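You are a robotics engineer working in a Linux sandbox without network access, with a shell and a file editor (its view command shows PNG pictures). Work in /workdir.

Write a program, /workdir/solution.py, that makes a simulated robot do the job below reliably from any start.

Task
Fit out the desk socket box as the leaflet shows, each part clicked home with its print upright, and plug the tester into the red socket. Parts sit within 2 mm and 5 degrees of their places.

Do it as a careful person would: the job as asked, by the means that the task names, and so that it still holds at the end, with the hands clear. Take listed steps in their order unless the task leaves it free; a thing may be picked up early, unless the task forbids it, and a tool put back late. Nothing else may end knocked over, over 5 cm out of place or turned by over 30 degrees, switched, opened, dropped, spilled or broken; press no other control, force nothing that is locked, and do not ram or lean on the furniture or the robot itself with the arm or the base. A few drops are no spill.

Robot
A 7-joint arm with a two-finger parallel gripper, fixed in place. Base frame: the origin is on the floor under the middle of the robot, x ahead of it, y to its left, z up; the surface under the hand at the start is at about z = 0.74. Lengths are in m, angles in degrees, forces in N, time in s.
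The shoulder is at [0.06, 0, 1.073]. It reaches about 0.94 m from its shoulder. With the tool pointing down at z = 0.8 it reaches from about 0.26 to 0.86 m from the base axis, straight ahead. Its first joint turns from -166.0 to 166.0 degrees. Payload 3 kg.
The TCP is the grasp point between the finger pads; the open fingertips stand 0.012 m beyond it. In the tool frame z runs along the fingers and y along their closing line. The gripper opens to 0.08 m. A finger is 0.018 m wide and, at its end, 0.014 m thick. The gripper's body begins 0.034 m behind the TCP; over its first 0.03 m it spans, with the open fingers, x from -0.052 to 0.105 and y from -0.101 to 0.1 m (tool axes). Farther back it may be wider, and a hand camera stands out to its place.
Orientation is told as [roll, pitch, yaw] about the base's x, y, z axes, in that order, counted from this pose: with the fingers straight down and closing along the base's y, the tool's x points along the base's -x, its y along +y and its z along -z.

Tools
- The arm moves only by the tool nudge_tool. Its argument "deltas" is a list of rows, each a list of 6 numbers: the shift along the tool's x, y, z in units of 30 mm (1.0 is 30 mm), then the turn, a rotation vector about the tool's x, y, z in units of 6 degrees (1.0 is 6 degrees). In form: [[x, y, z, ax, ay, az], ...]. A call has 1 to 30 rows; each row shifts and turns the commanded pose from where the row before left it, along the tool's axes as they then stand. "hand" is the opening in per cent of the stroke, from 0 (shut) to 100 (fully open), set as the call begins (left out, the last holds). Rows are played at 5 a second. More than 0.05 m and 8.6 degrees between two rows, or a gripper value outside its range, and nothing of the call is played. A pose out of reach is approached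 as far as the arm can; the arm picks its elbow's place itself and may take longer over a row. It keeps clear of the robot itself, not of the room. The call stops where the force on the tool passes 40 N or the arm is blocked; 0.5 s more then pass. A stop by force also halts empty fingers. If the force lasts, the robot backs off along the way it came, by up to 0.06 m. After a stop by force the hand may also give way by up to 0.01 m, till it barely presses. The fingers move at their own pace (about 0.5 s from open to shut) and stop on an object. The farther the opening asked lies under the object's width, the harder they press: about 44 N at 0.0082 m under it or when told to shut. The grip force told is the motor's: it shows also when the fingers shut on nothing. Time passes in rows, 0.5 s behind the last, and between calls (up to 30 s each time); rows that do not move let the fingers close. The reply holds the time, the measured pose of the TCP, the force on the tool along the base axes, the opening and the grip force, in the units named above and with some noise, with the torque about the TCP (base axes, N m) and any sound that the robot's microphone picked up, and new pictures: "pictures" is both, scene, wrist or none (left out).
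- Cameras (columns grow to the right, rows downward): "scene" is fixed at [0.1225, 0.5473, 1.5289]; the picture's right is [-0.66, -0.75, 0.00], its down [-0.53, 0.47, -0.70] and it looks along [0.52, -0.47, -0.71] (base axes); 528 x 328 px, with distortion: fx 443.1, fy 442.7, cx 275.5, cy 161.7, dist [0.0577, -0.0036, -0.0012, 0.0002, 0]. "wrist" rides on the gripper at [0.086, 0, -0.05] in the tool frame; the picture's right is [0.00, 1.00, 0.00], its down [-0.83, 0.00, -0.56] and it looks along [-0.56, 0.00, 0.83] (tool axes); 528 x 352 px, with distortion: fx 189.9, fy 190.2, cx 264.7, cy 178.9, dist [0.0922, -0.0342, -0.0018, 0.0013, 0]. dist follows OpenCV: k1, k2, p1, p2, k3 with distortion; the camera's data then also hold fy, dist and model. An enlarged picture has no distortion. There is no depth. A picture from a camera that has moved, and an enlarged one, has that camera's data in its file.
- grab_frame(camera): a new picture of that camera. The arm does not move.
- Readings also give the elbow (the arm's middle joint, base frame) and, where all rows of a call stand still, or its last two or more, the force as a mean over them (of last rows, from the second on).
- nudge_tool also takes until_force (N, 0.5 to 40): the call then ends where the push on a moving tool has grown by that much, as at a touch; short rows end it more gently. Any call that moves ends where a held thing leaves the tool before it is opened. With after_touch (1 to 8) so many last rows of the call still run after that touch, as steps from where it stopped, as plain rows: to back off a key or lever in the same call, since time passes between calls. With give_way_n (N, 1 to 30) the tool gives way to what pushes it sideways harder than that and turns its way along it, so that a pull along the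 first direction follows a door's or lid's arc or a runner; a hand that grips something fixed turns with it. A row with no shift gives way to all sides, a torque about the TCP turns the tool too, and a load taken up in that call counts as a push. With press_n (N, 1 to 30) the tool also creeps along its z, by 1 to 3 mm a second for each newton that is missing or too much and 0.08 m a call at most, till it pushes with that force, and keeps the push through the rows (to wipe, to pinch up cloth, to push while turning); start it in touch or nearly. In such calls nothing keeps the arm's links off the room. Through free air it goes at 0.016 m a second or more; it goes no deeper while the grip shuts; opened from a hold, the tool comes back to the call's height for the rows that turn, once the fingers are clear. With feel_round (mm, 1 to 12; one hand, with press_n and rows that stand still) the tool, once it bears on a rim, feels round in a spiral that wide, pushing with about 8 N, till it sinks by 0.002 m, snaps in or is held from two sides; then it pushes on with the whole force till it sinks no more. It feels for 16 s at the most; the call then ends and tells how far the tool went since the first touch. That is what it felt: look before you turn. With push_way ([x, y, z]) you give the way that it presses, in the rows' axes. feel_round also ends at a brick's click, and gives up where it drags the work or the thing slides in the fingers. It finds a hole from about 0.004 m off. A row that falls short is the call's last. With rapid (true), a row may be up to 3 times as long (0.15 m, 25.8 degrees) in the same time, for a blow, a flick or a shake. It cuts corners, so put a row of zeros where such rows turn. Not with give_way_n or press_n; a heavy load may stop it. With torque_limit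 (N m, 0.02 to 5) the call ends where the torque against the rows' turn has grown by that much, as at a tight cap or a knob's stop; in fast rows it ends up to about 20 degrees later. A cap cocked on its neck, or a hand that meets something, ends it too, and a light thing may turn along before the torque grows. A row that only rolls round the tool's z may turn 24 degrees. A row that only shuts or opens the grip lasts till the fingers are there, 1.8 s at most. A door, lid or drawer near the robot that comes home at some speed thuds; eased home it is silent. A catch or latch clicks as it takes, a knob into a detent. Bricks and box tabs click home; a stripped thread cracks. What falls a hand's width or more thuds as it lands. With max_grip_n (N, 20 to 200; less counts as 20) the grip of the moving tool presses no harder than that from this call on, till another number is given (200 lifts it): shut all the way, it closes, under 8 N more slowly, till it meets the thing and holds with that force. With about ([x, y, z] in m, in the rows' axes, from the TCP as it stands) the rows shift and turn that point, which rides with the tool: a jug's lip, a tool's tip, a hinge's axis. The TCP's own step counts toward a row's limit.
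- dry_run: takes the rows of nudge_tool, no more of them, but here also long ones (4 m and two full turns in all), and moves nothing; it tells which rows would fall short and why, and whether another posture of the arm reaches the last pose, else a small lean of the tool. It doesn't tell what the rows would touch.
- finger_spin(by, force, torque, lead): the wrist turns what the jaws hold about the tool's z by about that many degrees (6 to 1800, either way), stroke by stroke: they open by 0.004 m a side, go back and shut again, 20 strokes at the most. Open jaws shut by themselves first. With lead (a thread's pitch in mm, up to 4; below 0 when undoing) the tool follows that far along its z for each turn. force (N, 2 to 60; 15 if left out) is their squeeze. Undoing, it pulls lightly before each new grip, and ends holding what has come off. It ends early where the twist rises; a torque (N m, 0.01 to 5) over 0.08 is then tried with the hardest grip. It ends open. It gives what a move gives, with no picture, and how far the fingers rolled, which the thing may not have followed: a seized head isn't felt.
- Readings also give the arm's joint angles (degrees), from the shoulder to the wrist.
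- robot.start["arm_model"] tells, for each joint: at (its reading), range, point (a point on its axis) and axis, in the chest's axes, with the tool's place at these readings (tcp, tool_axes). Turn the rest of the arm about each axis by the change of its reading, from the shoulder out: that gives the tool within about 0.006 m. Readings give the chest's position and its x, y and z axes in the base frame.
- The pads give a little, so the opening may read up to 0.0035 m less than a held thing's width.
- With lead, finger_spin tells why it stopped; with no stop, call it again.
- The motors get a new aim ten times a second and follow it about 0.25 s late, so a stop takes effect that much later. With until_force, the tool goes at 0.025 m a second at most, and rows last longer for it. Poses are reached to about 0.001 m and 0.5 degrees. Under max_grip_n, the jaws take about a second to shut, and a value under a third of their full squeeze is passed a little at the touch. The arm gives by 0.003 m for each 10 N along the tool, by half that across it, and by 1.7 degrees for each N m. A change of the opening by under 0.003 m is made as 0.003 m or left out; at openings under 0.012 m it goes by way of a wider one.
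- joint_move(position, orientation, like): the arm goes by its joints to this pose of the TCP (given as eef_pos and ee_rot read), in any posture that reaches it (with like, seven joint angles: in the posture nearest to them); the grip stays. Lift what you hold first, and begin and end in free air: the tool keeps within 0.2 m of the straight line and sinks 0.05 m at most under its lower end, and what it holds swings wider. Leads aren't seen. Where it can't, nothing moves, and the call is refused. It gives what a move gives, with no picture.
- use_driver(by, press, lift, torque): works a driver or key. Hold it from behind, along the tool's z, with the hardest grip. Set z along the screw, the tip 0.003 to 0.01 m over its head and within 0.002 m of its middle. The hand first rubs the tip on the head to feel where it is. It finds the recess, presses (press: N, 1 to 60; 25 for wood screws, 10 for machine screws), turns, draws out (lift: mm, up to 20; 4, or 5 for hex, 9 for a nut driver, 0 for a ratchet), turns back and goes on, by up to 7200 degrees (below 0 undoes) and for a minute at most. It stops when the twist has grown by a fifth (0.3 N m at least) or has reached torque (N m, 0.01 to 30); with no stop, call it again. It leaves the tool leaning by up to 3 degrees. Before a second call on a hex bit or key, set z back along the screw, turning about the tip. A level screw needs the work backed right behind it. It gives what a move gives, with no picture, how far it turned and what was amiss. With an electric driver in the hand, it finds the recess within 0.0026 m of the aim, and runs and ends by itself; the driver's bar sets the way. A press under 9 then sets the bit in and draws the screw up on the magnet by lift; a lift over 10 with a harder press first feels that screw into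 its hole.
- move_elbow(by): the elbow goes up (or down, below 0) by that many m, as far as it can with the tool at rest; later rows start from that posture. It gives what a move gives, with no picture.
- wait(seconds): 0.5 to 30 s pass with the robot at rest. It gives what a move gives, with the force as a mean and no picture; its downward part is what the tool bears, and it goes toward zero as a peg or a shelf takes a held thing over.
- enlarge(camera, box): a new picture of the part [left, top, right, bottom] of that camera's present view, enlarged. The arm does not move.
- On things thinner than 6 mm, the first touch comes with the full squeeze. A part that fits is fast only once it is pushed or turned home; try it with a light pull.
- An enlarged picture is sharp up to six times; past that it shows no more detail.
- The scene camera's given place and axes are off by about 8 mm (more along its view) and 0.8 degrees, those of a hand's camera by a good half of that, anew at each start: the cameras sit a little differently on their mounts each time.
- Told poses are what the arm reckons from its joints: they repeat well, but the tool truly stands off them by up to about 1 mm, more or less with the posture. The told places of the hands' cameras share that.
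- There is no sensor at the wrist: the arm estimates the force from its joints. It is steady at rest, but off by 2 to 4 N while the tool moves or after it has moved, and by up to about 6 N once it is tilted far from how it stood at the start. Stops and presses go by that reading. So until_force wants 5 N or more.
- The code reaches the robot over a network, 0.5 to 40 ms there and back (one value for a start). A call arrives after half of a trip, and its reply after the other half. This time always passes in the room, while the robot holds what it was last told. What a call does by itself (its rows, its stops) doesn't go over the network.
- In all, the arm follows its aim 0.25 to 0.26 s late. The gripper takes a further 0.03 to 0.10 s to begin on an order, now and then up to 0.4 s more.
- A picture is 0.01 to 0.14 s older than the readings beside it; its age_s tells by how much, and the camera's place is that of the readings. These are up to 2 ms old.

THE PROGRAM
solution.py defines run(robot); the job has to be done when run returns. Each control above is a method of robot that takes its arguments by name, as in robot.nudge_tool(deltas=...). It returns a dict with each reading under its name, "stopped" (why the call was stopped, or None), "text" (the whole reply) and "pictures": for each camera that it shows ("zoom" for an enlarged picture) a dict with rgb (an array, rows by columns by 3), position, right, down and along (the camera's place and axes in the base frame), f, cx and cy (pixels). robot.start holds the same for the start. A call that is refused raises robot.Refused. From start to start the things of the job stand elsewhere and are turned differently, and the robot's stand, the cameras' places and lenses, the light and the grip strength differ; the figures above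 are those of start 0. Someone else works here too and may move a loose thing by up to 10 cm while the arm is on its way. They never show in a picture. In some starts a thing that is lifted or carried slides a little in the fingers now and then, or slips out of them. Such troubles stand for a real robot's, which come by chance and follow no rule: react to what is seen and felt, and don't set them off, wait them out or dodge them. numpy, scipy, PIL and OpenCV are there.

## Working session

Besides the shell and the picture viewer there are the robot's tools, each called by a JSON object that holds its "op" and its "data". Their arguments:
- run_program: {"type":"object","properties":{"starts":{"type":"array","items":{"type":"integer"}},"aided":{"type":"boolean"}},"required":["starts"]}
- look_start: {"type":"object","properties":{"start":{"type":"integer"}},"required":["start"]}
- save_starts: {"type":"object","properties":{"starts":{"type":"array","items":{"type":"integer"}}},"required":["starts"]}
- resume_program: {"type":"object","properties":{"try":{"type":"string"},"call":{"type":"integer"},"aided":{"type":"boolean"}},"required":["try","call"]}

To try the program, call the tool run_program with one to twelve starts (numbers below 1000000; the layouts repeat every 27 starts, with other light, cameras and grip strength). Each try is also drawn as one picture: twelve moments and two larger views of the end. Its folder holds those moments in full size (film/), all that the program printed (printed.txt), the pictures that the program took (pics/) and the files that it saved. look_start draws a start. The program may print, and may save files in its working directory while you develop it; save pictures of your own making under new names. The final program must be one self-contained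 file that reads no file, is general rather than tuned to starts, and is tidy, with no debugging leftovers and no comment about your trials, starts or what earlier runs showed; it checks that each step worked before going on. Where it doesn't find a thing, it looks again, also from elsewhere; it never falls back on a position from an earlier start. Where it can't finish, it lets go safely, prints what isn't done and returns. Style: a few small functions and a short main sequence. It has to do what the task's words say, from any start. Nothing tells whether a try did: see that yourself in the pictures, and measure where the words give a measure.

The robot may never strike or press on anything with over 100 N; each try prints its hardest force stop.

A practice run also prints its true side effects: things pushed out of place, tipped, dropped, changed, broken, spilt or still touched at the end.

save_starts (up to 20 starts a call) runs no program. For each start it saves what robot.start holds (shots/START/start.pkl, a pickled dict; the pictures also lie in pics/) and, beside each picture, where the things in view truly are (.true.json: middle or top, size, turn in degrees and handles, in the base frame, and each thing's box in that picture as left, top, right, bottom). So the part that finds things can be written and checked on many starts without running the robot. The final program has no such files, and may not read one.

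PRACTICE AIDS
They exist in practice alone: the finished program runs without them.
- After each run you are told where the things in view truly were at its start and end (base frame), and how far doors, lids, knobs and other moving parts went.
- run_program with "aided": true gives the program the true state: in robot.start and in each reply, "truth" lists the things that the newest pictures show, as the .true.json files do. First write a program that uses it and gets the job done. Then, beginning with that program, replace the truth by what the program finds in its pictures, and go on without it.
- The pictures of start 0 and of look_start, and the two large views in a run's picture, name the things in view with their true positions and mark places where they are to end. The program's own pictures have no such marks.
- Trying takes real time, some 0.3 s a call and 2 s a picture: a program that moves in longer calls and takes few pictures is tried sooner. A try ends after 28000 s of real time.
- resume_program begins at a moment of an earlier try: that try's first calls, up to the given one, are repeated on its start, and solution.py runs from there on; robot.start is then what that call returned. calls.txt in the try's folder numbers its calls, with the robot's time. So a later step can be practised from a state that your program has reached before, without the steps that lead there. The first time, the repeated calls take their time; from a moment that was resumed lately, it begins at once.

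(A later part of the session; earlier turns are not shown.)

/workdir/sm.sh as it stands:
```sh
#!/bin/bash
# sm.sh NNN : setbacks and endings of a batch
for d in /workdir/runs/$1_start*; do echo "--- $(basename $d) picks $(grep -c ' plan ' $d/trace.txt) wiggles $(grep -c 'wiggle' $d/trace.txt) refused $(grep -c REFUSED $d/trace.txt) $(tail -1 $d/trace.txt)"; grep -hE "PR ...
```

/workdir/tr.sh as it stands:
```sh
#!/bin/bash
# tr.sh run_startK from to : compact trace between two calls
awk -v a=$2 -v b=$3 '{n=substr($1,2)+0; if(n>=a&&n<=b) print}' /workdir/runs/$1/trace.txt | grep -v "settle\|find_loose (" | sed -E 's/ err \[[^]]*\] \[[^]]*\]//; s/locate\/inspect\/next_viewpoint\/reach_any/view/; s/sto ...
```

{"op": "run_program", "data": {"starts": [29,32,54,55,56,57,58,59,60,61,62,63], "aided": true}}

```text
start 29: the program ran to its end; ended at 897 s after 577 calls; force stops 0; side effects: none; picture: runs/026_start29/film.png
truly, at the start (base frame, m): white socket module middle [0.87, 0.31, 0.761], turned 172.0 degrees; red socket module middle [0.536, 0.191, 0.761], turned -126.0 degrees; switch module middle [0.507, 0.285, 0.751], turned -9.0 degrees; charger module middle [0.397, 0.267, 0.751], turned -25.0 degrees; data module middle [0.5, 0.061, 0.761], turned -145.0 degrees; yellow network jack middle [0.605, -0.131, 0.747], turned -127.0 degrees; blue network jack middle [0.716, -0.257, 0.747], turned 15.0 degrees; socket box bezel middle [0.758, 0.249, 0.746], turned -95.0 degrees; socket tester middle [0.789, -0.209, 0.757], turned 0.0 degrees
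truly, at the end (base frame, m): white socket module middle [0.665, 0.098, 0.773], turned 90.0 degrees; red socket module middle [0.535, 0.113, 0.761], turned 171.0 degrees; switch module middle [0.665, 0.14, 0.774], turned -90.0 degrees; charger module middle [0.665, 0.003, 0.773], turned -90.0 degrees; data module middle [0.665, -0.038, 0.773], turned -90.0 degrees; yellow network jack middle [0.605, -0.131, 0.747], turned -127.0 degrees; blue network jack middle [0.716, -0.257, 0.747], turned 15.0 degrees; socket box bezel middle [0.758, 0.249, 0.746], turned -95.0 degrees; socket tester middle [0.789, -0.209, 0.757], turned 0.0 degrees; leaflet middle [1.01, 0.059, 0.873], turned -91.0 degrees

start 32: the program ran to its end; ended at 716 s after 521 calls; force stops 0; side effects: none; picture: runs/026_start32/film.png
truly, at the start (base frame, m): white socket module middle [0.477, 0.341, 0.761], turned -177.0 degrees; red socket module middle [0.353, 0.733, 0.761], turned -78.0 degrees; switch module middle [0.702, 0.461, 0.751], turned -63.0 degrees; charger module middle [0.242, 0.615, 0.751], turned -115.0 degrees; data module middle [0.761, 0.268, 0.761], turned -167.0 degrees; yellow network jack middle [0.609, 0.546, 0.747], turned -17.0 degrees; blue network jack middle [0.734, 0.358, 0.747], turned -10.0 degrees; socket box bezel middle [0.451, 0.591, 0.746], turned -112.0 degrees; socket tester middle [0.574, 0.263, 0.757], turned 3.0 degrees
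truly, at the end (base frame, m): white socket module middle [0.542, 0.469, 0.773], turned 135.0 degrees; red socket module middle [0.58, 0.431, 0.773], turned 135.0 degrees; switch module middle [0.513, 0.499, 0.774], turned -45.0 degrees; charger module middle [0.609, 0.402, 0.773], turned -45.0 degrees; data module middle [0.639, 0.372, 0.773], turned -45.0 degrees; yellow network jack middle [0.633, 0.382, 0.791], turned -45.0 degrees; blue network jack middle [0.649, 0.366, 0.791], turned -45.0 degrees; socket box bezel middle [0.58, 0.431, 0.786], turned -45.0 degrees; socket tester middle [0.58, 0.431, 0.803], turned -45.0 degrees; leaflet middle [0.756, 0.716, 0.873], turned -45.0 degrees

start 54: the program ran to its end; ended at 711 s after 543 calls; force stops 0; side effects: none; picture: runs/026_start54/film.png
truly, at the start (base frame, m): white socket module middle [0.642, 0.388, 0.761], turned 168.0 degrees; red socket module middle [0.472, 0.25, 0.761], turned 83.0 degrees; switch module middle [0.74, 0.266, 0.751], turned 31.0 degrees; charger module middle [0.578, 0.148, 0.751], turned 102.0 degrees; data module middle [0.836, 0.106, 0.761], turned -99.0 degrees; yellow network jack middle [0.548, -0.067, 0.747], turned 144.0 degrees; blue network jack middle [0.488, 0.111, 0.747], turned -164.0 degrees; socket box bezel middle [0.844, 0.3, 0.746], turned 92.0 degrees; socket tester middle [0.731, -0.123, 0.757], turned -131.0 degrees
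truly, at the end (base frame, m): white socket module middle [0.665, 0.198, 0.773], turned 90.0 degrees; red socket module middle [0.665, 0.145, 0.773], turned 90.0 degrees; switch module middle [0.665, 0.24, 0.774], turned -90.0 degrees; charger module middle [0.665, 0.103, 0.773], turned -90.0 degrees; data module middle [0.665, 0.061, 0.773], turned -90.0 degrees; yellow network jack middle [0.668, 0.073, 0.791], turned -90.0 degrees; blue network jack middle [0.668, 0.05, 0.791], turned -91.0 degrees; socket box bezel middle [0.665, 0.145, 0.786], turned -90.0 degrees; socket tester middle [0.665, 0.145, 0.803], turned -90.0 degrees; leaflet middle [0.994, 0.194, 0.873], turned -89.0 degrees

start 55: the program ran to its end; ended at 963 s after 506 calls; force stops 0; side effects: sb usb on the floor; picture: runs/026_start55/film.png
truly, at the start (base frame, m): white socket module middle [0.796, 0.469, 0.761], turned -17.0 degrees; red socket module middle [0.584, 0.38, 0.761], turned 132.0 degrees; switch module middle [0.7, 0.362, 0.751], turned -131.0 degrees; charger module middle [0.5, 0.249, 0.751], turned 5.0 degrees; data module middle [0.421, -0.01, 0.761], turned 105.0 degrees; yellow network jack middle [0.468, -0.106, 0.747], turned 41.0 degrees; blue network jack middle [0.607, -0.123, 0.747], turned 143.0 degrees; socket box bezel middle [0.823, 0.219, 0.746], turned 87.0 degrees; socket tester middle [0.695, -0.106, 0.757], turned 130.0 degrees
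truly, at the end (base frame, m): white socket module middle [0.665, 0.198, 0.773], turned -90.0 degrees; red socket module middle [0.665, 0.145, 0.773], turned -90.0 degrees; switch module middle [0.665, 0.24, 0.774], turned -90.0 degrees; data module middle [0.665, 0.061, 0.773], turned -90.0 degrees; yellow network jack middle [0.468, -0.106, 0.747], turned 41.0 degrees; blue network jack middle [0.607, -0.123, 0.747], turned 143.0 degrees; socket box bezel middle [0.823, 0.219, 0.746], turned 87.0 degrees; socket tester middle [0.695, -0.106, 0.757], turned 130.0 degrees; leaflet middle [0.998, 0.221, 0.873], turned -88.0 degrees

start 56: the program ran to its end; ended at 769 s after 579 calls; force stops 0; side effects: none; picture: runs/026_start56/film.png
truly, at the start (base frame, m): white socket module middle [0.87, 0.31, 0.761], turned 172.0 degrees; red socket module middle [0.536, 0.191, 0.761], turned -126.0 degrees; switch module middle [0.507, 0.285, 0.751], turned -9.0 degrees; charger module middle [0.397, 0.267, 0.751], turned -25.0 degrees; data module middle [0.5, 0.06, 0.761], turned -145.0 degrees; yellow network jack middle [0.605, -0.132, 0.747], turned -127.0 degrees; blue network jack middle [0.716, -0.257, 0.747], turned 15.0 degrees; socket box bezel middle [0.758, 0.249, 0.746], turned -95.0 degrees; socket tester middle [0.788, -0.209, 0.757], turned 0.0 degrees
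truly, at the end (base frame, m): white socket module middle [0.665, 0.098, 0.773], turned -90.0 degrees; red socket module middle [0.665, 0.045, 0.773], turned 90.0 degrees; switch module middle [0.665, 0.14, 0.774], turned -90.0 degrees; charger module middle [0.665, 0.003, 0.773], turned -90.0 degrees; data module middle [0.665, -0.039, 0.773], turned -90.0 degrees; yellow network jack middle [0.668, -0.027, 0.791], turned -90.0 degrees; blue network jack middle [0.668, -0.05, 0.791], turned -90.0 degrees; socket box bezel middle [0.665, 0.045, 0.786], turned -90.0 degrees; socket tester middle [0.665, 0.045, 0.803], turned -90.0 degrees; leaflet middle [1.01, 0.058, 0.873], turned -91.0 degrees

start 57: the program ran to its end; ended at 798 s after 564 calls; force stops 0; side effects: none; picture: runs/026_start57/film.png
truly, at the start (base frame, m): white socket module middle [0.463, 0.441, 0.761], turned 51.0 degrees; red socket module middle [0.368, 0.62, 0.761], turned 113.0 degrees; switch module middle [0.4, 0.498, 0.751], turned 177.0 degrees; charger module middle [0.656, 0.546, 0.751], turned -34.0 degrees; data module middle [0.632, 0.307, 0.761], turned 70.0 degrees; yellow network jack middle [0.667, 0.629, 0.747], turned 68.0 degrees; blue network jack middle [0.721, 0.321, 0.747], turned 24.0 degrees; socket box bezel middle [0.501, 0.723, 0.746], turned 144.0 degrees; socket tester middle [0.505, 0.372, 0.757], turned -105.0 degrees
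truly, at the end (base frame, m): white socket module middle [0.542, 0.54, 0.773], turned 135.0 degrees; red socket module middle [0.58, 0.502, 0.773], turned 135.0 degrees; switch module middle [0.513, 0.569, 0.774], turned -45.0 degrees; charger module middle [0.609, 0.472, 0.773], turned -45.0 degrees; data module middle [0.639, 0.443, 0.773], turned -45.0 degrees; yellow network jack middle [0.633, 0.453, 0.791], turned -45.0 degrees; blue network jack middle [0.649, 0.437, 0.791], turned -45.0 degrees; socket box bezel middle [0.58, 0.502, 0.786], turned -45.0 degrees; socket tester middle [0.58, 0.502, 0.803], turned -45.0 degrees; leaflet middle [0.708, 0.792, 0.873], turned -43.0 degrees

start 58: the program ran to its end; ended at 610 s after 393 calls; force stops 0; side effects: none; picture: runs/026_start58/film.png
truly, at the start (base frame, m): white socket module middle [0.247, 0.456, 0.761], turned 13.0 degrees; red socket module middle [0.187, 0.673, 0.761], turned -29.0 degrees; switch module middle [0.358, 0.531, 0.751], turned 141.0 degrees; charger module middle [0.474, 0.63, 0.751], turned 136.0 degrees; data module middle [0.495, 0.186, 0.761], turned -38.0 degrees; yellow network jack middle [0.592, 0.427, 0.747], turned 138.0 degrees; blue network jack middle [0.473, 0.448, 0.747], turned -56.0 degrees; socket box bezel middle [0.313, 0.81, 0.746], turned -21.0 degrees; socket tester middle [0.39, 0.393, 0.757], turned -175.0 degrees
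truly, at the end (base frame, m): red socket module middle [0.438, 0.573, 0.773], turned -45.0 degrees; charger module middle [0.468, 0.543, 0.773], turned -45.0 degrees; data module middle [0.498, 0.514, 0.773], turned -45.0 degrees; yellow network jack middle [0.492, 0.524, 0.791], turned -45.0 degrees; blue network jack middle [0.473, 0.448, 0.747], turned -56.0 degrees; socket tester middle [0.39, 0.393, 0.757], turned -175.0 degrees; leaflet middle [0.653, 0.809, 0.873], turned -52.0 degrees

start 59: the program ran to its end; ended at 692 s after 507 calls; force stops 2, the hardest at 43 N; side effects: none; picture: runs/026_start59/film.png
truly, at the start (base frame, m): white socket module middle [0.477, 0.341, 0.761], turned -177.0 degrees; red socket module middle [0.353, 0.733, 0.761], turned -78.0 degrees; switch module middle [0.702, 0.461, 0.751], turned -63.0 degrees; charger module middle [0.242, 0.615, 0.751], turned -115.0 degrees; data module middle [0.761, 0.268, 0.761], turned -167.0 degrees; yellow network jack middle [0.609, 0.546, 0.747], turned -17.0 degrees; blue network jack middle [0.734, 0.358, 0.747], turned -10.0 degrees; socket box bezel middle [0.451, 0.591, 0.746], turned -112.0 degrees; socket tester middle [0.574, 0.263, 0.757], turned 3.0 degrees
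truly, at the end (base frame, m): white socket module middle [0.542, 0.469, 0.773], turned -45.0 degrees; red socket module middle [0.58, 0.431, 0.773], turned -45.0 degrees; switch module middle [0.513, 0.499, 0.774], turned -45.0 degrees; charger module middle [0.609, 0.402, 0.773], turned -45.0 degrees; data module middle [0.639, 0.372, 0.773], turned -45.0 degrees; yellow network jack middle [0.633, 0.382, 0.791], turned -45.0 degrees; blue network jack middle [0.649, 0.366, 0.791], turned -45.0 degrees; socket box bezel middle [0.58, 0.431, 0.786], turned -45.0 degrees; socket tester middle [0.58, 0.431, 0.803], turned -45.0 degrees; leaflet middle [0.756, 0.716, 0.873], turned -45.0 degrees

start 60: the program ran to its end; ended at 663 s after 520 calls; force stops 1, the hardest at 43 N; side effects: none; picture: runs/026_start60/film.png
truly, at the start (base frame, m): white socket module middle [0.12, 0.834, 0.761], turned 40.0 degrees; red socket module middle [0.048, 0.738, 0.761], turned 177.0 degrees; switch module middle [0.241, 0.734, 0.751], turned 95.0 degrees; charger module middle [0.289, 0.567, 0.751], turned -178.0 degrees; data module middle [0.562, 0.46, 0.761], turned -95.0 degrees; yellow network jack middle [0.242, 0.814, 0.747], turned -24.0 degrees; blue network jack middle [0.504, 0.574, 0.747], turned 22.0 degrees; socket box bezel middle [-0.094, 0.598, 0.746], turned -164.0 degrees; socket tester middle [0.307, 0.487, 0.757], turned 133.0 degrees
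truly, at the end (base frame, m): white socket module middle [0.202, 0.665, 0.773], turned 0.0 degrees; red socket module middle [0.255, 0.665, 0.773], turned 180.0 degrees; switch module middle [0.16, 0.665, 0.774], turned 0.0 degrees; charger module middle [0.297, 0.665, 0.773], turned 0.0 degrees; data module middle [0.339, 0.665, 0.773], turned 0.0 degrees; yellow network jack middle [0.328, 0.668, 0.791], turned 0.0 degrees; blue network jack middle [0.35, 0.668, 0.791], turned 0.0 degrees; socket box bezel middle [0.255, 0.665, 0.786], turned 0.0 degrees; socket tester middle [0.255, 0.665, 0.803], turned 0.0 degrees; leaflet middle [0.213, 0.995, 0.873], turned 4.0 degrees

start 61: the program ran to its end; ended at 795 s after 576 calls; force stops 0; side effects: none; picture: runs/026_start61/film.png
truly, at the start (base frame, m): white socket module middle [0.427, 0.415, 0.761], turned 55.0 degrees; red socket module middle [0.664, 0.32, 0.761], turned 29.0 degrees; switch module middle [0.562, 0.267, 0.751], turned -179.0 degrees; charger module middle [0.728, 0.418, 0.751], turned -165.0 degrees; data module middle [0.678, -0.36, 0.761], turned -32.0 degrees; yellow network jack middle [0.643, -0.116, 0.747], turned -176.0 degrees; blue network jack middle [0.818, 0.01, 0.747], turned -115.0 degrees; socket box bezel middle [0.752, 0.22, 0.746], turned -86.0 degrees; socket tester middle [0.528, 0.093, 0.757], turned 154.0 degrees
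truly, at the end (base frame, m): white socket module middle [0.665, 0.148, 0.773], turned 90.0 degrees; red socket module middle [0.665, 0.095, 0.773], turned -90.0 degrees; switch module middle [0.665, 0.19, 0.774], turned -90.0 degrees; charger module middle [0.665, 0.053, 0.773], turned -90.0 degrees; data module middle [0.665, 0.012, 0.773], turned -90.0 degrees; yellow network jack middle [0.668, 0.023, 0.791], turned -90.0 degrees; blue network jack middle [0.668, 0.0, 0.791], turned -90.0 degrees; socket box bezel middle [0.665, 0.095, 0.786], turned -90.0 degrees; socket tester middle [0.665, 0.095, 0.803], turned -90.0 degrees; leaflet middle [0.999, 0.193, 0.873], turned -90.0 degrees

start 62: the program ran to its end; ended at 697 s after 522 calls; force stops 0; side effects: none; picture: runs/026_start62/film.png
truly, at the start (base frame, m): white socket module middle [0.501, 0.273, 0.761], turned -152.0 degrees; red socket module middle [0.596, 0.438, 0.761], turned 168.0 degrees; switch module middle [0.628, 0.284, 0.751], turned 26.0 degrees; charger module middle [0.734, 0.176, 0.751], turned -12.0 degrees; data module middle [0.635, -0.116, 0.761], turned -125.0 degrees; yellow network jack middle [0.478, -0.098, 0.747], turned 36.0 degrees; blue network jack middle [0.826, 0.183, 0.747], turned 144.0 degrees; socket box bezel middle [0.479, 0.095, 0.746], turned 147.0 degrees; socket tester middle [0.742, -0.15, 0.757], turned 154.0 degrees
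truly, at the end (base frame, m): white socket module middle [0.665, 0.148, 0.773], turned -90.0 degrees; red socket module middle [0.665, 0.095, 0.773], turned 90.0 degrees; switch module middle [0.665, 0.19, 0.774], turned -90.0 degrees; charger module middle [0.665, 0.053, 0.773], turned -90.0 degrees; data module middle [0.665, 0.011, 0.773], turned -90.0 degrees; yellow network jack middle [0.668, 0.023, 0.791], turned -90.0 degrees; blue network jack middle [0.668, 0.0, 0.791], turned -90.0 degrees; socket box bezel middle [0.665, 0.095, 0.786], turned -90.0 degrees; socket tester middle [0.665, 0.095, 0.803], turned -90.0 degrees; leaflet middle [0.991, 0.165, 0.873], turned -94.0 degrees

start 63: the program ran to its end; ended at 1428 s after 808 calls; force stops 0; side effects: none; picture: runs/026_start63/film.png
truly, at the start (base frame, m): white socket module middle [0.185, 0.559, 0.761], turned 153.0 degrees; red socket module middle [0.027, 0.551, 0.761], turned -163.0 degrees; switch module middle [0.021, 0.795, 0.751], turned 81.0 degrees; charger module middle [0.039, 0.469, 0.751], turned -100.0 degrees; data module middle [0.264, 0.658, 0.761], turned 134.0 degrees; yellow network jack middle [0.173, 0.449, 0.747], turned -12.0 degrees; blue network jack middle [0.306, 0.444, 0.747], turned -120.0 degrees; socket box bezel middle [-0.15, 0.679, 0.746], turned -98.0 degrees; socket tester middle [0.27, 0.844, 0.764], turned 50.0 degrees
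truly, at the end (base frame, m): white socket module middle [0.002, 0.665, 0.773], turned -180.0 degrees; red socket module middle [0.055, 0.665, 0.773], turned -180.0 degrees; switch module middle [-0.04, 0.665, 0.774], turned 0.0 degrees; charger module middle [0.097, 0.665, 0.773], turned 0.0 degrees; data module middle [0.139, 0.665, 0.773], turned 0.0 degrees; yellow network jack middle [0.127, 0.668, 0.791], turned 0.0 degrees; blue network jack middle [0.15, 0.668, 0.791], turned 0.0 degrees; socket box bezel middle [0.055, 0.665, 0.786], turned 0.0 degrees; socket tester middle [0.482, 0.396, 0.757], turned -150.0 degrees
```

```bash
cd /workdir; ./sm.sh 026 20
```

```text
--- 026_start29 picks 14 wiggles 1 refused 3 [574] real 751 cpu 87
[35] held thing left tool [77] red is not to be seen. [163] data did not come up with hand. [192] held thing left tool [247] held thing left tool [272] held thing left tool [302] held thing left tool [488] red is not to be seen. [529] red is not to be seen. [570] red is not to be seen. [573] a step of leaflet cannot be finished. [574] Not fitted: red, yellow, blue, bezel, tester. 
--- 026_start32 picks 17 wiggles 3 refused 0 [521] real 691 cpu 52
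[521] All parts are home, and tester is plugged in. 
--- 026_start54 picks 18 wiggles 3 refused 0 [543] real 647 cpu 61
[475] fingers missed tester. [543] All parts are home, and tester is plugged in. 
--- 026_start55 picks 9 wiggles 1 refused 0 [506] real 835 cpu 168
[56] white is not where it was. [149] held thing left tool [161] charger is no longer where it was. [177] charger is not where it seemed to be. [181] charger is not where it seemed to be. [189] charger is not where it seemed to be. [195] charger is not where it seemed to be. [201] charger is not where it seemed to be. [214] charger is not where it seemed to be. [220] charger is not to be seen. [239] held thing left tool [264] held thing left tool [289] held thing left tool [349] charger is not where it seemed to be. [353] charger is not where it seemed to be. [357] charger is not where it seemed to be. [371] charger is not where it seemed to be. [377] charger is not where it seemed to be. [389] charger is not to be seen. [399] charger is not where it seemed to be. 
--- 026_start56 picks 20 wiggles 0 refused 3 [576] real 702 cpu 57
[200] there is no clear way for arm. [279] held thing left tool [417] held thing left tool [576] All parts are home, and tester is plugged in. 
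--- 026_start57 picks 19 wiggles 3 refused 0 [564] real 734 cpu 69
[219] switch did not come up with hand. [564] All parts are home, and tester is plugged in. 
--- 026_start58 picks 12 wiggles 0 refused 0 [393] real 657 cpu 148
[69] held thing left tool [371] there is no way to take blue. [377] there is no way to take blue. [383] there is no way to take blue. [389] there is no way to take blue. [392] a step of leaflet cannot be finished. [393] Not fitted: blue, bezel, tester. 
--- 026_start59 picks 17 wiggles 1 refused 0 [507] real 601 cpu 51
[507] All parts are home, and tester is plugged in. 
--- 026_start60 picks 17 wiggles 0 refused 3 [517] real 633 cpu 52
[517] All parts are home, and tester is plugged in. 
--- 026_start61 picks 19 wiggles 2 refused 0 [576] real 718 cpu 57
[134] held thing left tool [576] All parts are home, and tester is plugged in. 
--- 026_start62 picks 17 wiggles 4 refused 1 [521] real 633 cpu 52
[423] bezel is not where it was. [521] All parts are home, and tester is plugged in. 
--- 026_start63 picks 47 wiggles 0 refused 0 [808] real 1259 cpu 376
[121] held thing left tool [150] held thing left tool [477] there is no clear way for arm. [487] there is no clear way for arm. [526] there is no clear way for arm. [536] there is no clear way for arm. [546] there is no clear way for arm. [556] there is no clear way for arm. [566] there is no clear way for arm. [578] there is no clear way for arm. [588] there is no clear way for arm. [598] there is no clear way for arm. [608] there is no clear way for arm. [618] there is no clear way for arm. [628] there is no clear way for arm. [638] there is no clear way for arm. [648] there is no clear way for arm. [658] there is no clear way for arm. [668] there is no clear way for arm. [678] there is no clear way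 for arm. 
```

```bash
cd /workdir; ./tr.sh 026_start29 14 78 170
```

```text
[14] survey/overview/reach_any/reach/swing t20 [640. 46.1 1185.1] F [1.4 -0.8 1.] w79.9/0 
[15] pic 7 survey
[16] survey/overview/reach_any/reach/swing t22 [641.5 -180.7 1184.9] F [-0.1 -1. -0.1] w79.9/0 
[17] pic 8 survey
[17] find_loose block:[575.5 -266.7 753.9] | bezel: d[-1. -0.9 -0.4] tilt 0.0/0 yaw -94.6/-95.0 z 0.746 | white: d[-1.4 -0.2 -0.4] tilt 0.0/0 yaw 171.1/172.0 z 0.761 | re
[17] ==== fit red
[18] view/reach/swing t40 [547.1 195. 888.4] F [0.1 -1. 1.9] w79.9/0 
[19] pic 9 recheck
[20] pic 10 inspect
[20] inspect red: d[-0.2 -1.2 -0.8] tilt 0.2/0 yaw -125.4/-126.0 z 0.761 q0.91
[20] plan red socket cost 0.7 grip [0. 0. 22.5] span 45 skew 0 tilts 0 -0 goal [0.665 0.043 0.773]
[21] travel/swing t46 [664.5 43. 836.8] F [0.4 -0.2 -0.5] w79.9/0 
[22] travel/straight/follow t47 [664.6 42.9 834.7] F [1. -0.3 1.4] w79.9/0 
[23] pic 11 check_place
[23] measure box:[664.6 43.4 760.] q0.76 moved [-0.1 0. 0.2]
[24] take/grip/follow t48 [664.6 42.9 834.8] F [0.9 -0.4 1.4] w63.0/0 
[25] take/travel/straight/follow t49 [664.5 42.9 837.2] F [-0.7 -0.8 0.2] w63.0/0 
[26] take/travel/swing t55 [536. 189.4 836.6] F [0.8 -1.2 1.1] w63.0/0 
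[27] take/travel/straight/follow t56 [536. 189.3 832.5] F [-0.3 -0.3 1.4] w63.0/0 
[28] pic 12 check_place
[28] measure red: d[-0.4 -1.5 -0.3] tilt 0.3/0 yaw -125.6/-126.0 z 0.761 q0.89 moved [-0.2 -0.3 0.5]
[31] take/sink/follow t60 [535.5 189.5 783.3] F [-0.1 -0.4 0.3] w63.0/0 
[32] take/grip/follow t62 [535.4 189. 783.5] F [0.1 -2.2 0.9] w44.6/36 
[33] take/sink/follow t63 [535.2 189.3 812.6] F [-0.9 -0.1 -0.1] w44.6/36 
[34] line_up/travel/straight/follow t64 [535.4 189.3 869.3] F [0.6 -1.2 0.9] w44.6/36 
[35] line_up/travel/swing t69 [624.3 104. 869.9] F [0.5 -1.7 0.5] w0.0/28 the held thing left the tool; the commanded pose is now the 
[35] PRINT Setback: the arm was stopped: the held thing left the tool; the commanded pose is now the measured one.
[36] recover/grip/follow t69 [624.2 105.3 869.8] F [-0.7 0.1 1.1] w0.0/28 
[37] recover/let_go/follow t70 [624.6 106.4 869.5] F [0.5 -1.4 0.8] w0.0/28 
[38] recover/let_go/grip/follow t71 [623.6 106.7 869.7] F [0.3 -1.1 1.3] w9.9/0 
[39] recover/let_go/follow t72 [623.8 106.4 909.4] F [0.3 -1.4 -0.1] w9.9/0 
[40] locate/guesses/hunt/look_round/reach_any/reach/swing t75 [636.7 109.1 988.7] F [0.5 0.6 0.6] w9.9/0 
[41] pic 13 look_round
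[42] locate/guesses/hunt/look_round/reach_any/reach/swing t79 [645.6 42.4 979.2] F [0.3 -1.5 1.3] w9.9/0 
[43] pic 14 look_round
[44] locate/guesses/hunt/look_round/reach_any/reach/swing t85 [624.2 171. 979.5] F [-0.1 -0.3 0.4] w9.9/0 
[45] pic 15 look_round
[45] tumbled red: d[128.5 -16.1 29.6] tilt 152.7/180 yaw -89.9/171.0 z 0.761 q0.44
[45] hunt red:None
[46] locate/guesses/hunt/look_round/reach_any/reach/swing t92 [547.1 195.6 988.6] F [0.9 -1.6 0.9] w9.9/0 
[47] pic 16 look_round
[48] locate/guesses/hunt/look_round/reach_any/reach/swing t96 [568.7 132.4 979.1] F [0.1 -0.7 0.] w9.9/0 
[49] pic 17 look_round
[50] locate/guesses/hunt/look_round/reach_any/reach/swing t102 [523.1 254.7 979.3] F [0.9 -1.7 1.5] w9.9/0 
[51] pic 18 look_round
[51] tumbled red:None q0.00
[51] hunt red:None
[52] locate/guesses/survey/overview/reach_any/reach/swing t106 [636.4 252.9 1183.4] F [-0.5 -1. 0.1] w9.9/0 
[53] pic 19 survey
[54] locate/guesses/survey/overview/reach_any/reach/swing t108 [639.6 45.4 1184.8] F [0.1 -0.4 0.8] w9.9/0 
[55] pic 20 survey
[56] locate/guesses/survey/overview/reach_any/reach/swing t109 [640. -183. 1184.1] F [0.6 -1.1 0.2] w9.9/0 
[57] pic 21 survey
[57] find_loose red:None
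[58] locate/guesses/survey/overview/reach_any/reach/swing t112 [542.7 -305.1 1176.6] F [1.5 -2. 0.9] w9.9/0 
[59] pic 22 survey
[60] locate/guesses/survey/overview/reach_any/reach/swing t114 [700.2 -236.8 1182.6] F [1.8 -1.7 0.9] w9.9/0 
[61] pic 23 survey
[62] locate/guesses/survey/overview/reach_any/reach/swing t116 [696.7 276.8 1182.] F [0.9 -2.2 1.2] w9.9/0 
[63] pic 24 survey
[64] locate/guesses/survey/overview/reach_any/reach/swing t118 [480.1 253.9 1184.5] F [0.7 -1. 0.4] w9.9/0 
[65] pic 25 survey
[65] find_loose red:None
[66] locate/guesses/hunt/look_round/reach_any/reach/swing t124 [676.8 126.9 988.6] F [0.5 -2.4 1.1] w9.9/0 
[67] pic 26 look_round
[68] locate/guesses/hunt/look_round/reach_any/reach/swing t127 [686.7 61.7 978.9] F [0. -1.2 1.1] w9.9/0 
[69] pic 27 look_round
[70] locate/guesses/hunt/look_round/reach_any/reach/swing t133 [663.7 189.5 979.4] F [0.8 -0.9 0.9] w9.9/0 
[71] pic 28 look_round
[71] tumbled red:None q0.00
[71] hunt red:None
[72] locate/guesses/hunt/look_round/reach_any/reach/swing t137 [678. -35.8 989.] F [0.3 -1.5 1.] w9.9/0 
[73] pic 29 look_round
[74] locate/guesses/hunt/look_round/reach_any/reach/swing t141 [670.7 -102.6 979.1] F [1.1 -1.5 0.5] w9.9/0 
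[75] pic 30 look_round
[76] locate/guesses/hunt/look_round/reach_any/reach/swing t147 [682. 27.2 979.4] F [-0.8 -1.1 0.1] w9.9/0 
[77] pic 31 look_round
[77] tumbled red:None q0.00
[77] hunt red:None
[77] PRINT Setback: the red socket is not to be seen.
[78] recover/let_go/follow t148 [682. 27.2 979.4] F [-0.8 -0.9 0.1] w9.9/0 
```

```bash
cd /workdir; cat showm.py; cat dev.py
```

```text
# showm.py "[(run,pic),...]" cols scale [raw]
from dev import *
import sys,functools
loadlog=functools.cache(loadlog); ims=[]; sc=float(sys.argv[3])
for r,k in eval(sys.argv[1]):
    L=loadlog(r); l=L[k]; nxt=L[min(k+1,len(L)-1)]; th,v=logview(l)
    if not 'measure' in l['tag']:
        for n,T in nxt['poses'].items():
            if T is not None and not (nxt['held'] and not l['held']): th[n].pose=T
    im=overlay(v,list(th.values()) if len(sys.argv)<5 else [])
    cv2.putText(im,f"{r} {k} {l['tag'].split('/')[-3]}",(4,14),0,0.5,(0,255,255),1); ims.append(cv2.resize(im,None,fx=sc,fy=sc,interpolation=cv2.INTER_AREA))
sheet(ims,int(sys.argv[2]))
# dev helpers: offline views from logs, overlays
import pickle, time, json, glob, types, numpy as np, cv2
src=''.join(open(f).read() for f in sorted(glob.glob('/workdir/src/[0-9][0-9]_*.py')))
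exec(compile(src,'sol','exec'))
np.set_printoptions(precision=3,suppress=True,linewidth=200)
def fake_eye(things):
    e=Eye.__new__(Eye); e.desk=Desk(things.values()); e.correction=np.eye(4); e.balance=np.ones(3,np.float32); e.arm=types.SimpleNamespace(tool=np.eye(4),width=0.08); return e
def mkview(eye,l):
    eye.arm.tool=l['tool'] if 'tool' in l else pose(l['R'],l['p']); eye.arm.width=l.get('w',0.08); return View(eye,l['pic'])
def overlay(view,things,scale=1,poses=None):
    im=np.ascontiguousarray(np.clip(view.image,0,255).astype(np.uint8)[:352,:,::-1])
    im=cv2.resize(im,None,fx=scale,fy=scale,interpolation=cv2.INTER_CUBIC)
    for k,t in enumerate(things):
        T=t.pose if poses is None else poses[k]
        if T is None: continue
        e=Edges(view,t,T,np.zeros(3))
        if not len(e.model): continue
        s=e.support(T)
        for p,o in zip(view.project(carry(T,e.model[:,0])),s):
            cv2.circle(im,tuple(np.int32(((p+0.5)*scale-0.5)*16)),12,(255,0,255) if o>0.5 else (255,255,0),-1,cv2.LINE_AA,4)
    out=np.zeros((int(352*scale),int(528*scale),3),np.uint8); out[:im.shape[0],:im.shape[1]]=im[:out.shape[0],:out.shape[1]]
    return out
def sheet(ims,cols,out='/workdir/tmp/m.png'):
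    ims=list(ims)
    while len(ims)%cols: ims.append(ims[0]*0)
    cv2.imwrite(out,np.vstack([np.hstack(ims[k:k+cols]) for k in range(0,len(ims),cols)]))
NAMES={'white socket module':'white','red socket module':'red','switch module':'switch','charger module':'charger','data module':'data','yellow network jack':'yellow','blue network jack':'blue','socket box bezel':'bezel','socket tester':'tester'}
def truth_pose(th,t):
    n=NAMES[t['name']]; T=shift(t['centre'])@turn(Z,t['yaw'])
    if t['tilt']>45: T=T@(turn(X,90)@shift([0,0,0.0095]) if n=='tester' else turn(Y,-90))
    if n=='switch': T=T@shift([0,0,-0.001])
    return n,T
def load(run,s,far=True):
    L=pickle.load(open(f'/workdir/runs/{run}_start{s}/log.pkl','rb'))
    th=make_things(); eye=fake_eye(th); V=[mkview(eye,l) for l in L]; eye.balance_on_desk(V[0]); box=th['box']
    C=V[0].camera; c=C[:3,3]+C[:3,2]*0.5
    q,T=search(box,[V[0]],c,0.35,0.74); q2,box.pose=search(box,[V[1]],T[:3,3],0.02,0.74)
    for k in range(3,7): calibrate(box,V[1:k])
    calibrate(box,V[1:6])
    return L,th,eye,V
def state_cell(path):
    s=pickle.load(open(path,'rb')); c=Cell(types.SimpleNamespace(start=s['start']))
    for n,T in s['poses'].items(): c.things[n].pose=T
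    c.eye.correction,c.eye.balance,c.fixed=s['corr'],s['balance'],[c.things[n] for n in s['fixed']]
    c.desk.height,c.desk.frame,c.desk.bare,c.desk.walls=s['desk'][0],s['desk'][1],s['desk'][2].astype(np.float32),s['desk'][3]
    for n,l in s['fitted'].items(): c.things[n].fitted=[(c.things[p],x) for p,x in l]
    c.arm.aim=c.arm.tool=s['aim']; c.arm.posture=s['posture']
    return c
def loadlog(d):
    L=pickle.load(open(f'/workdir/runs/{d}/log.pkl','rb'))
    for l in L: l['pic']['rgb']=cv2.imdecode(l['pic']['rgb'],1)
    return L
def logview(l,th=None):
    th=th or make_things(); eye=fake_eye(th); eye.correction=l['corr']; eye.balance=l['balance']
    for n,T in l['poses'].items(): th[n].pose=T
    for n,ls in l.get('fitted',{}).items(): th[n].fitted=[(th[p],x) for p,x in ls]
    eye.desk.walls=l.get('walls',[]); eye.desk.height=l.get('height',0.74)
    return th,mkview(eye,l)
```

```bash
cd /workdir; python3 showm.py "[('026_start29',k) for k in (13,14,15,16,17,18,19,20,25)]" 3 0.9 raw
```

```text
(no output)
```

View /workdir/tmp/m.png

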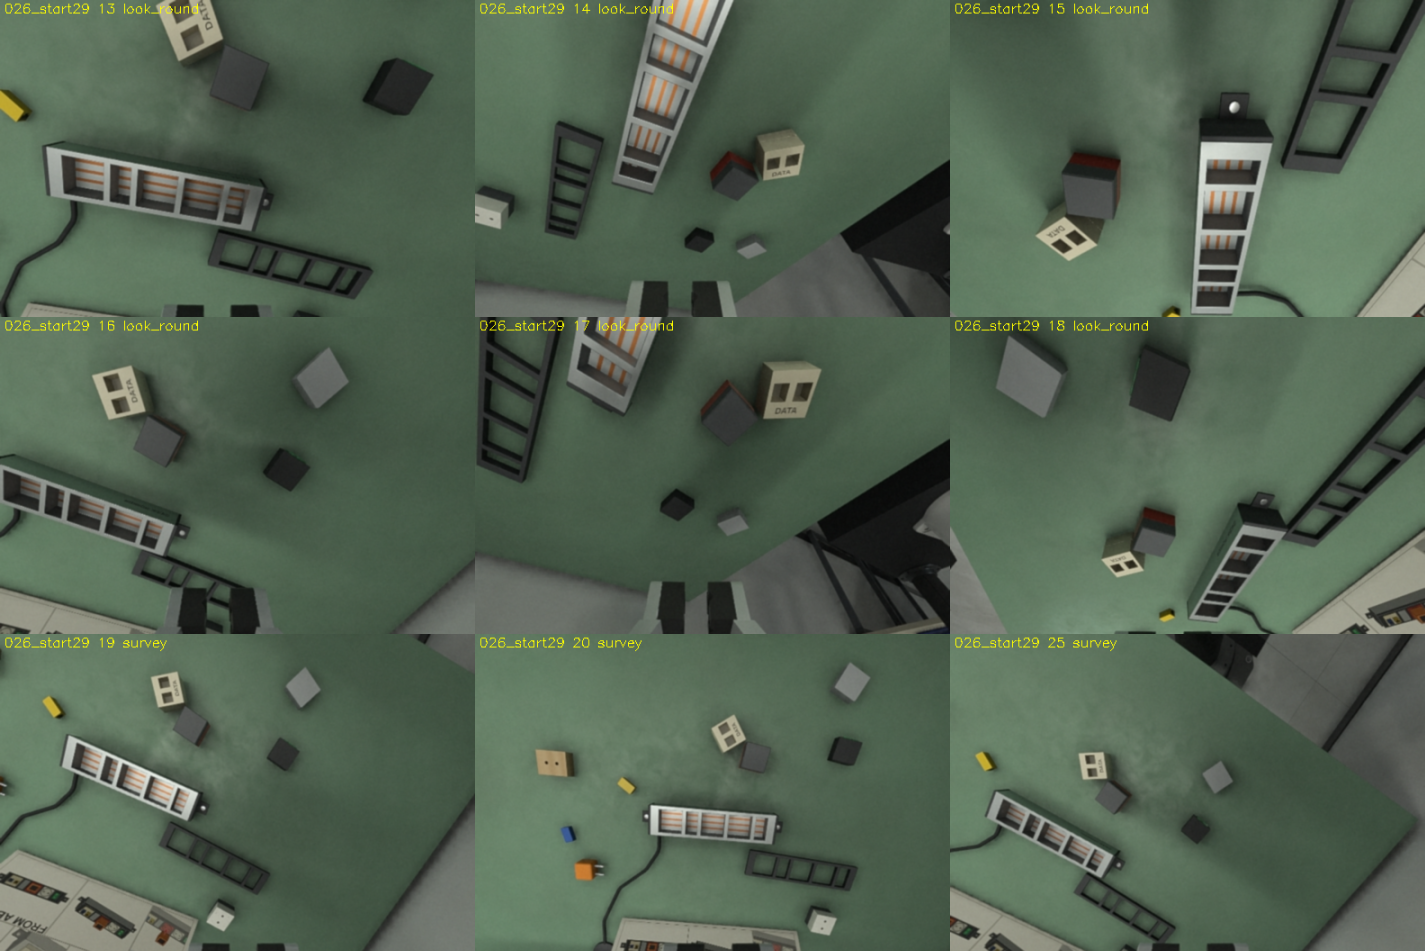

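```bash
cd /workdir; ./tr.sh 026_start55 128 182 190
```

```text
[128] push_home/let_go/follow t193 [665.5 60.7 796.] F [-2.1 -1.1 0.5] w44.5/34 
[129] push_home/let_go/grip/follow t194 [666.4 61.2 797.] F [-0.4 -0.2 2.1] w54.7/0 
[130] push_home/let_go/follow t195 [665.6 61. 836.] F [0.4 -0.1 0.2] w54.7/0 
[131] pic 32 check_home
[131] measure data: d[-0.7 -0.6 0.9] tilt 0.1/0 yaw -89.9/-90.0 z 0.773 q0.73 moved [-0.1 0.1 0.1]
[131] ==== fit charger
[132] view/reach/straight/follow t196 [665.6 60.9 837.7] F [0.5 -0.1 0.] w54.7/0 
[133] view/reach/swing t198 [482.8 254.8 879.1] F [-1.5 0.4 0.2] w54.7/0 
[134] pic 33 recheck
[135] pic 34 inspect
[135] inspect charger: d[-0.2 -0.2 1.2] tilt 90.1/90 yaw -164.8/5.0 z 0.751 q0.91
[135] plan charger cost 2.5 grip [11.2 0. 5.] span 45 skew 0 tilts -30 60 goal [0.575 -0.166 0.788]
[136] take/grip/follow t200 [483.2 254.4 879.1] F [-1.7 0.6 0.1] w62.6/0 
[137] take/travel/swing t204 [494.7 248.3 841.1] F [-0.6 0.4 1.2] w62.6/0 
[138] take/travel/straight/follow t205 [495.2 248.7 813.6] F [-1.3 1. 1.5] w62.6/0 
[139] pic 35 check_place
[139] measure charger: d[-0.9 1. 1.1] tilt 90.4/90 yaw -177.3/5.0 z 0.751 q0.83 moved [-0.7 1.2 -0.1]
[144] take/sink/follow t211 [494.8 249.7 762.5] F [-0.7 0.9 2.3] w62.6/0 
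[145] take/grip/follow t212 [494.8 249.8 762.6] F [-0.9 1.1 2.3] w44.2/34 
[146] take/sink/follow t214 [494.8 249.6 793.] F [-1.6 -0.6 -0.8] w44.2/34 
[147] set_down/line_up/travel/straight/follow t215 [495. 249.6 847.4] F [-0.3 0.4 -0.2] w44.2/34 
[148] set_down/line_up/travel/swing t219 [550.1 97.4 990.7] F [-0.5 -0.4 -0.4] w44.2/34 
[149] set_down/line_up/travel/swing t220 [562.3 49.2 975.6] F [-0.1 -3.3 -0.7] w0.0/26 thud the held thing left the tool; the commanded pose is now the 
[149] PRINT Setback: the arm was stopped: the held thing left the tool; the commanded pose is now the measured one.
[150] recover/grip/follow t221 [561.8 53. 976.6] F [-0.4 -0.7 0.5] w0.0/27 thud, thud 
[151] recover/let_go/follow t222 [560.7 55.8 977.5] F [-0.6 -0.3 0.4] w0.0/27 
[152] recover/let_go/grip/follow t223 [560.7 55.8 977.6] F [-0.5 -0.2 0.3] w9.9/0 
[153] recover/let_go/follow t224 [560.5 55.9 1017.8] F [0. -0.3 -0.7] w9.9/0 
[154] locate/guesses/hunt/look_round/reach_any/reach/swing t226 [572.5 55. 989.3] F [0. -0.2 0.3] w9.9/0 
[155] pic 36 look_round
[156] locate/guesses/hunt/look_round/reach_any/reach/swing t230 [576. -9.6 980.2] F [0.4 0.4 0.] w9.9/0 
[157] pic 37 look_round
[158] locate/guesses/hunt/look_round/reach_any/reach/swing t236 [563.9 118.7 979.8] F [0.2 -0.5 0.9] w9.9/0 
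[159] pic 38 look_round
[159] tumbled charger: d[497.3 -46.9 788.3] tilt 88.4/90 yaw 93.9/74.0 z 0.011 q0.55
[159] hunt charger: d[497.3 -46.9 788.3] tilt 88.4/90 yaw 93.9/74.0 z 0.011
[160] view/reach/swing t246 [666.9 181.3 926.7] F [1.4 0. 1.2] w9.9/0 
[161] pic 39 recheck
[161] find_loose charger:None
[161] PRINT Setback: the charger is no longer where it was.
[162] locate/guesses/hunt/look_round/reach_any/reach/swing t251 [510.6 257.2 989.1] F [0.7 0.1 -0.6] w9.9/0 
[163] pic 40 look_round
[164] locate/guesses/hunt/look_round/reach_any/reach/swing t254 [540.8 199.4 980.2] F [-0.2 0.7 0.7] w9.9/0 
[165] pic 41 look_round
[166] locate/guesses/hunt/look_round/reach_any/reach/swing t261 [476.9 312.2 980.3] F [0. 0.3 1.4] w9.9/0 
[167] pic 42 look_round
[167] tumbled charger: d[496.2 4.4 782.6] tilt 129.1/90 yaw -61.4/74.0 z 0.011 q0.49
[167] hunt charger:None
[168] locate/guesses/survey/overview/reach_any/reach/swing t267 [577.1 319.4 1182.3] F [-0.1 0.5 -0.9] w9.9/0 
[169] pic 43 survey
[170] locate/guesses/survey/overview/reach_any/reach/swing t269 [640.1 150.6 1184.3] F [0. 0.4 0.3] w9.9/0 
[171] pic 44 survey
[172] locate/guesses/survey/overview/reach_any/reach/swing t271 [641.3 -77.8 1185.1] F [1.3 -1. -1.2] w9.9/0 
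[173] pic 45 survey
[173] find_loose charger:None
[174] locate/guesses/hunt/look_round/reach_any/reach/swing t277 [872. -174.8 944.6] F [0.7 0.9 1.9] w9.9/0 
[175] pic 46 look_round
[176] locate/guesses/hunt/look_round/reach_any/reach/swing t282 [889.3 33.4 944.7] F [-1. 0.4 0.7] w9.9/0 
[177] pic 47 look_round
[177] tumbled charger: d[936.5 -357.9 766.7] tilt 119.6/90 yaw -0.0/74.0 z 0.011 q0.74
[177] hunt charger: d[936.5 -357.9 766.7] tilt 119.6/90 yaw -0.0/74.0 z 0.011
[177] PRINT Setback: the charger is not where it seemed to be.
[178] locate/guesses/hunt/look_round/reach_any/reach/swing t288 [873.1 -176.7 944.8] F [0. 0.4 1.1] w9.9/0 
[179] pic 48 look_round
[180] locate/guesses/hunt/look_round/reach_any/reach/swing t293 [891.4 31.6 944.3] F [0.4 -0.1 2.2] w9.9/0 
[181] pic 49 look_round
[181] tumbled charger: d[931.8 -331.9 769.9] tilt 99.6/90 yaw 0.2/74.0 z 0.011 q0.71
[181] hunt charger: d[931.8 -331.9 769.9] tilt 99.6/90 yaw 0.2/74.0 z 0.011
[181] PRINT Setback: the charger is not where it seemed to be.
[182] locate/guesses/survey/overview/reach_any/reach/swing t298 [484.6 -163.9 1185.2] F [1.4 0.2 -0.2] w9.9/0 
```

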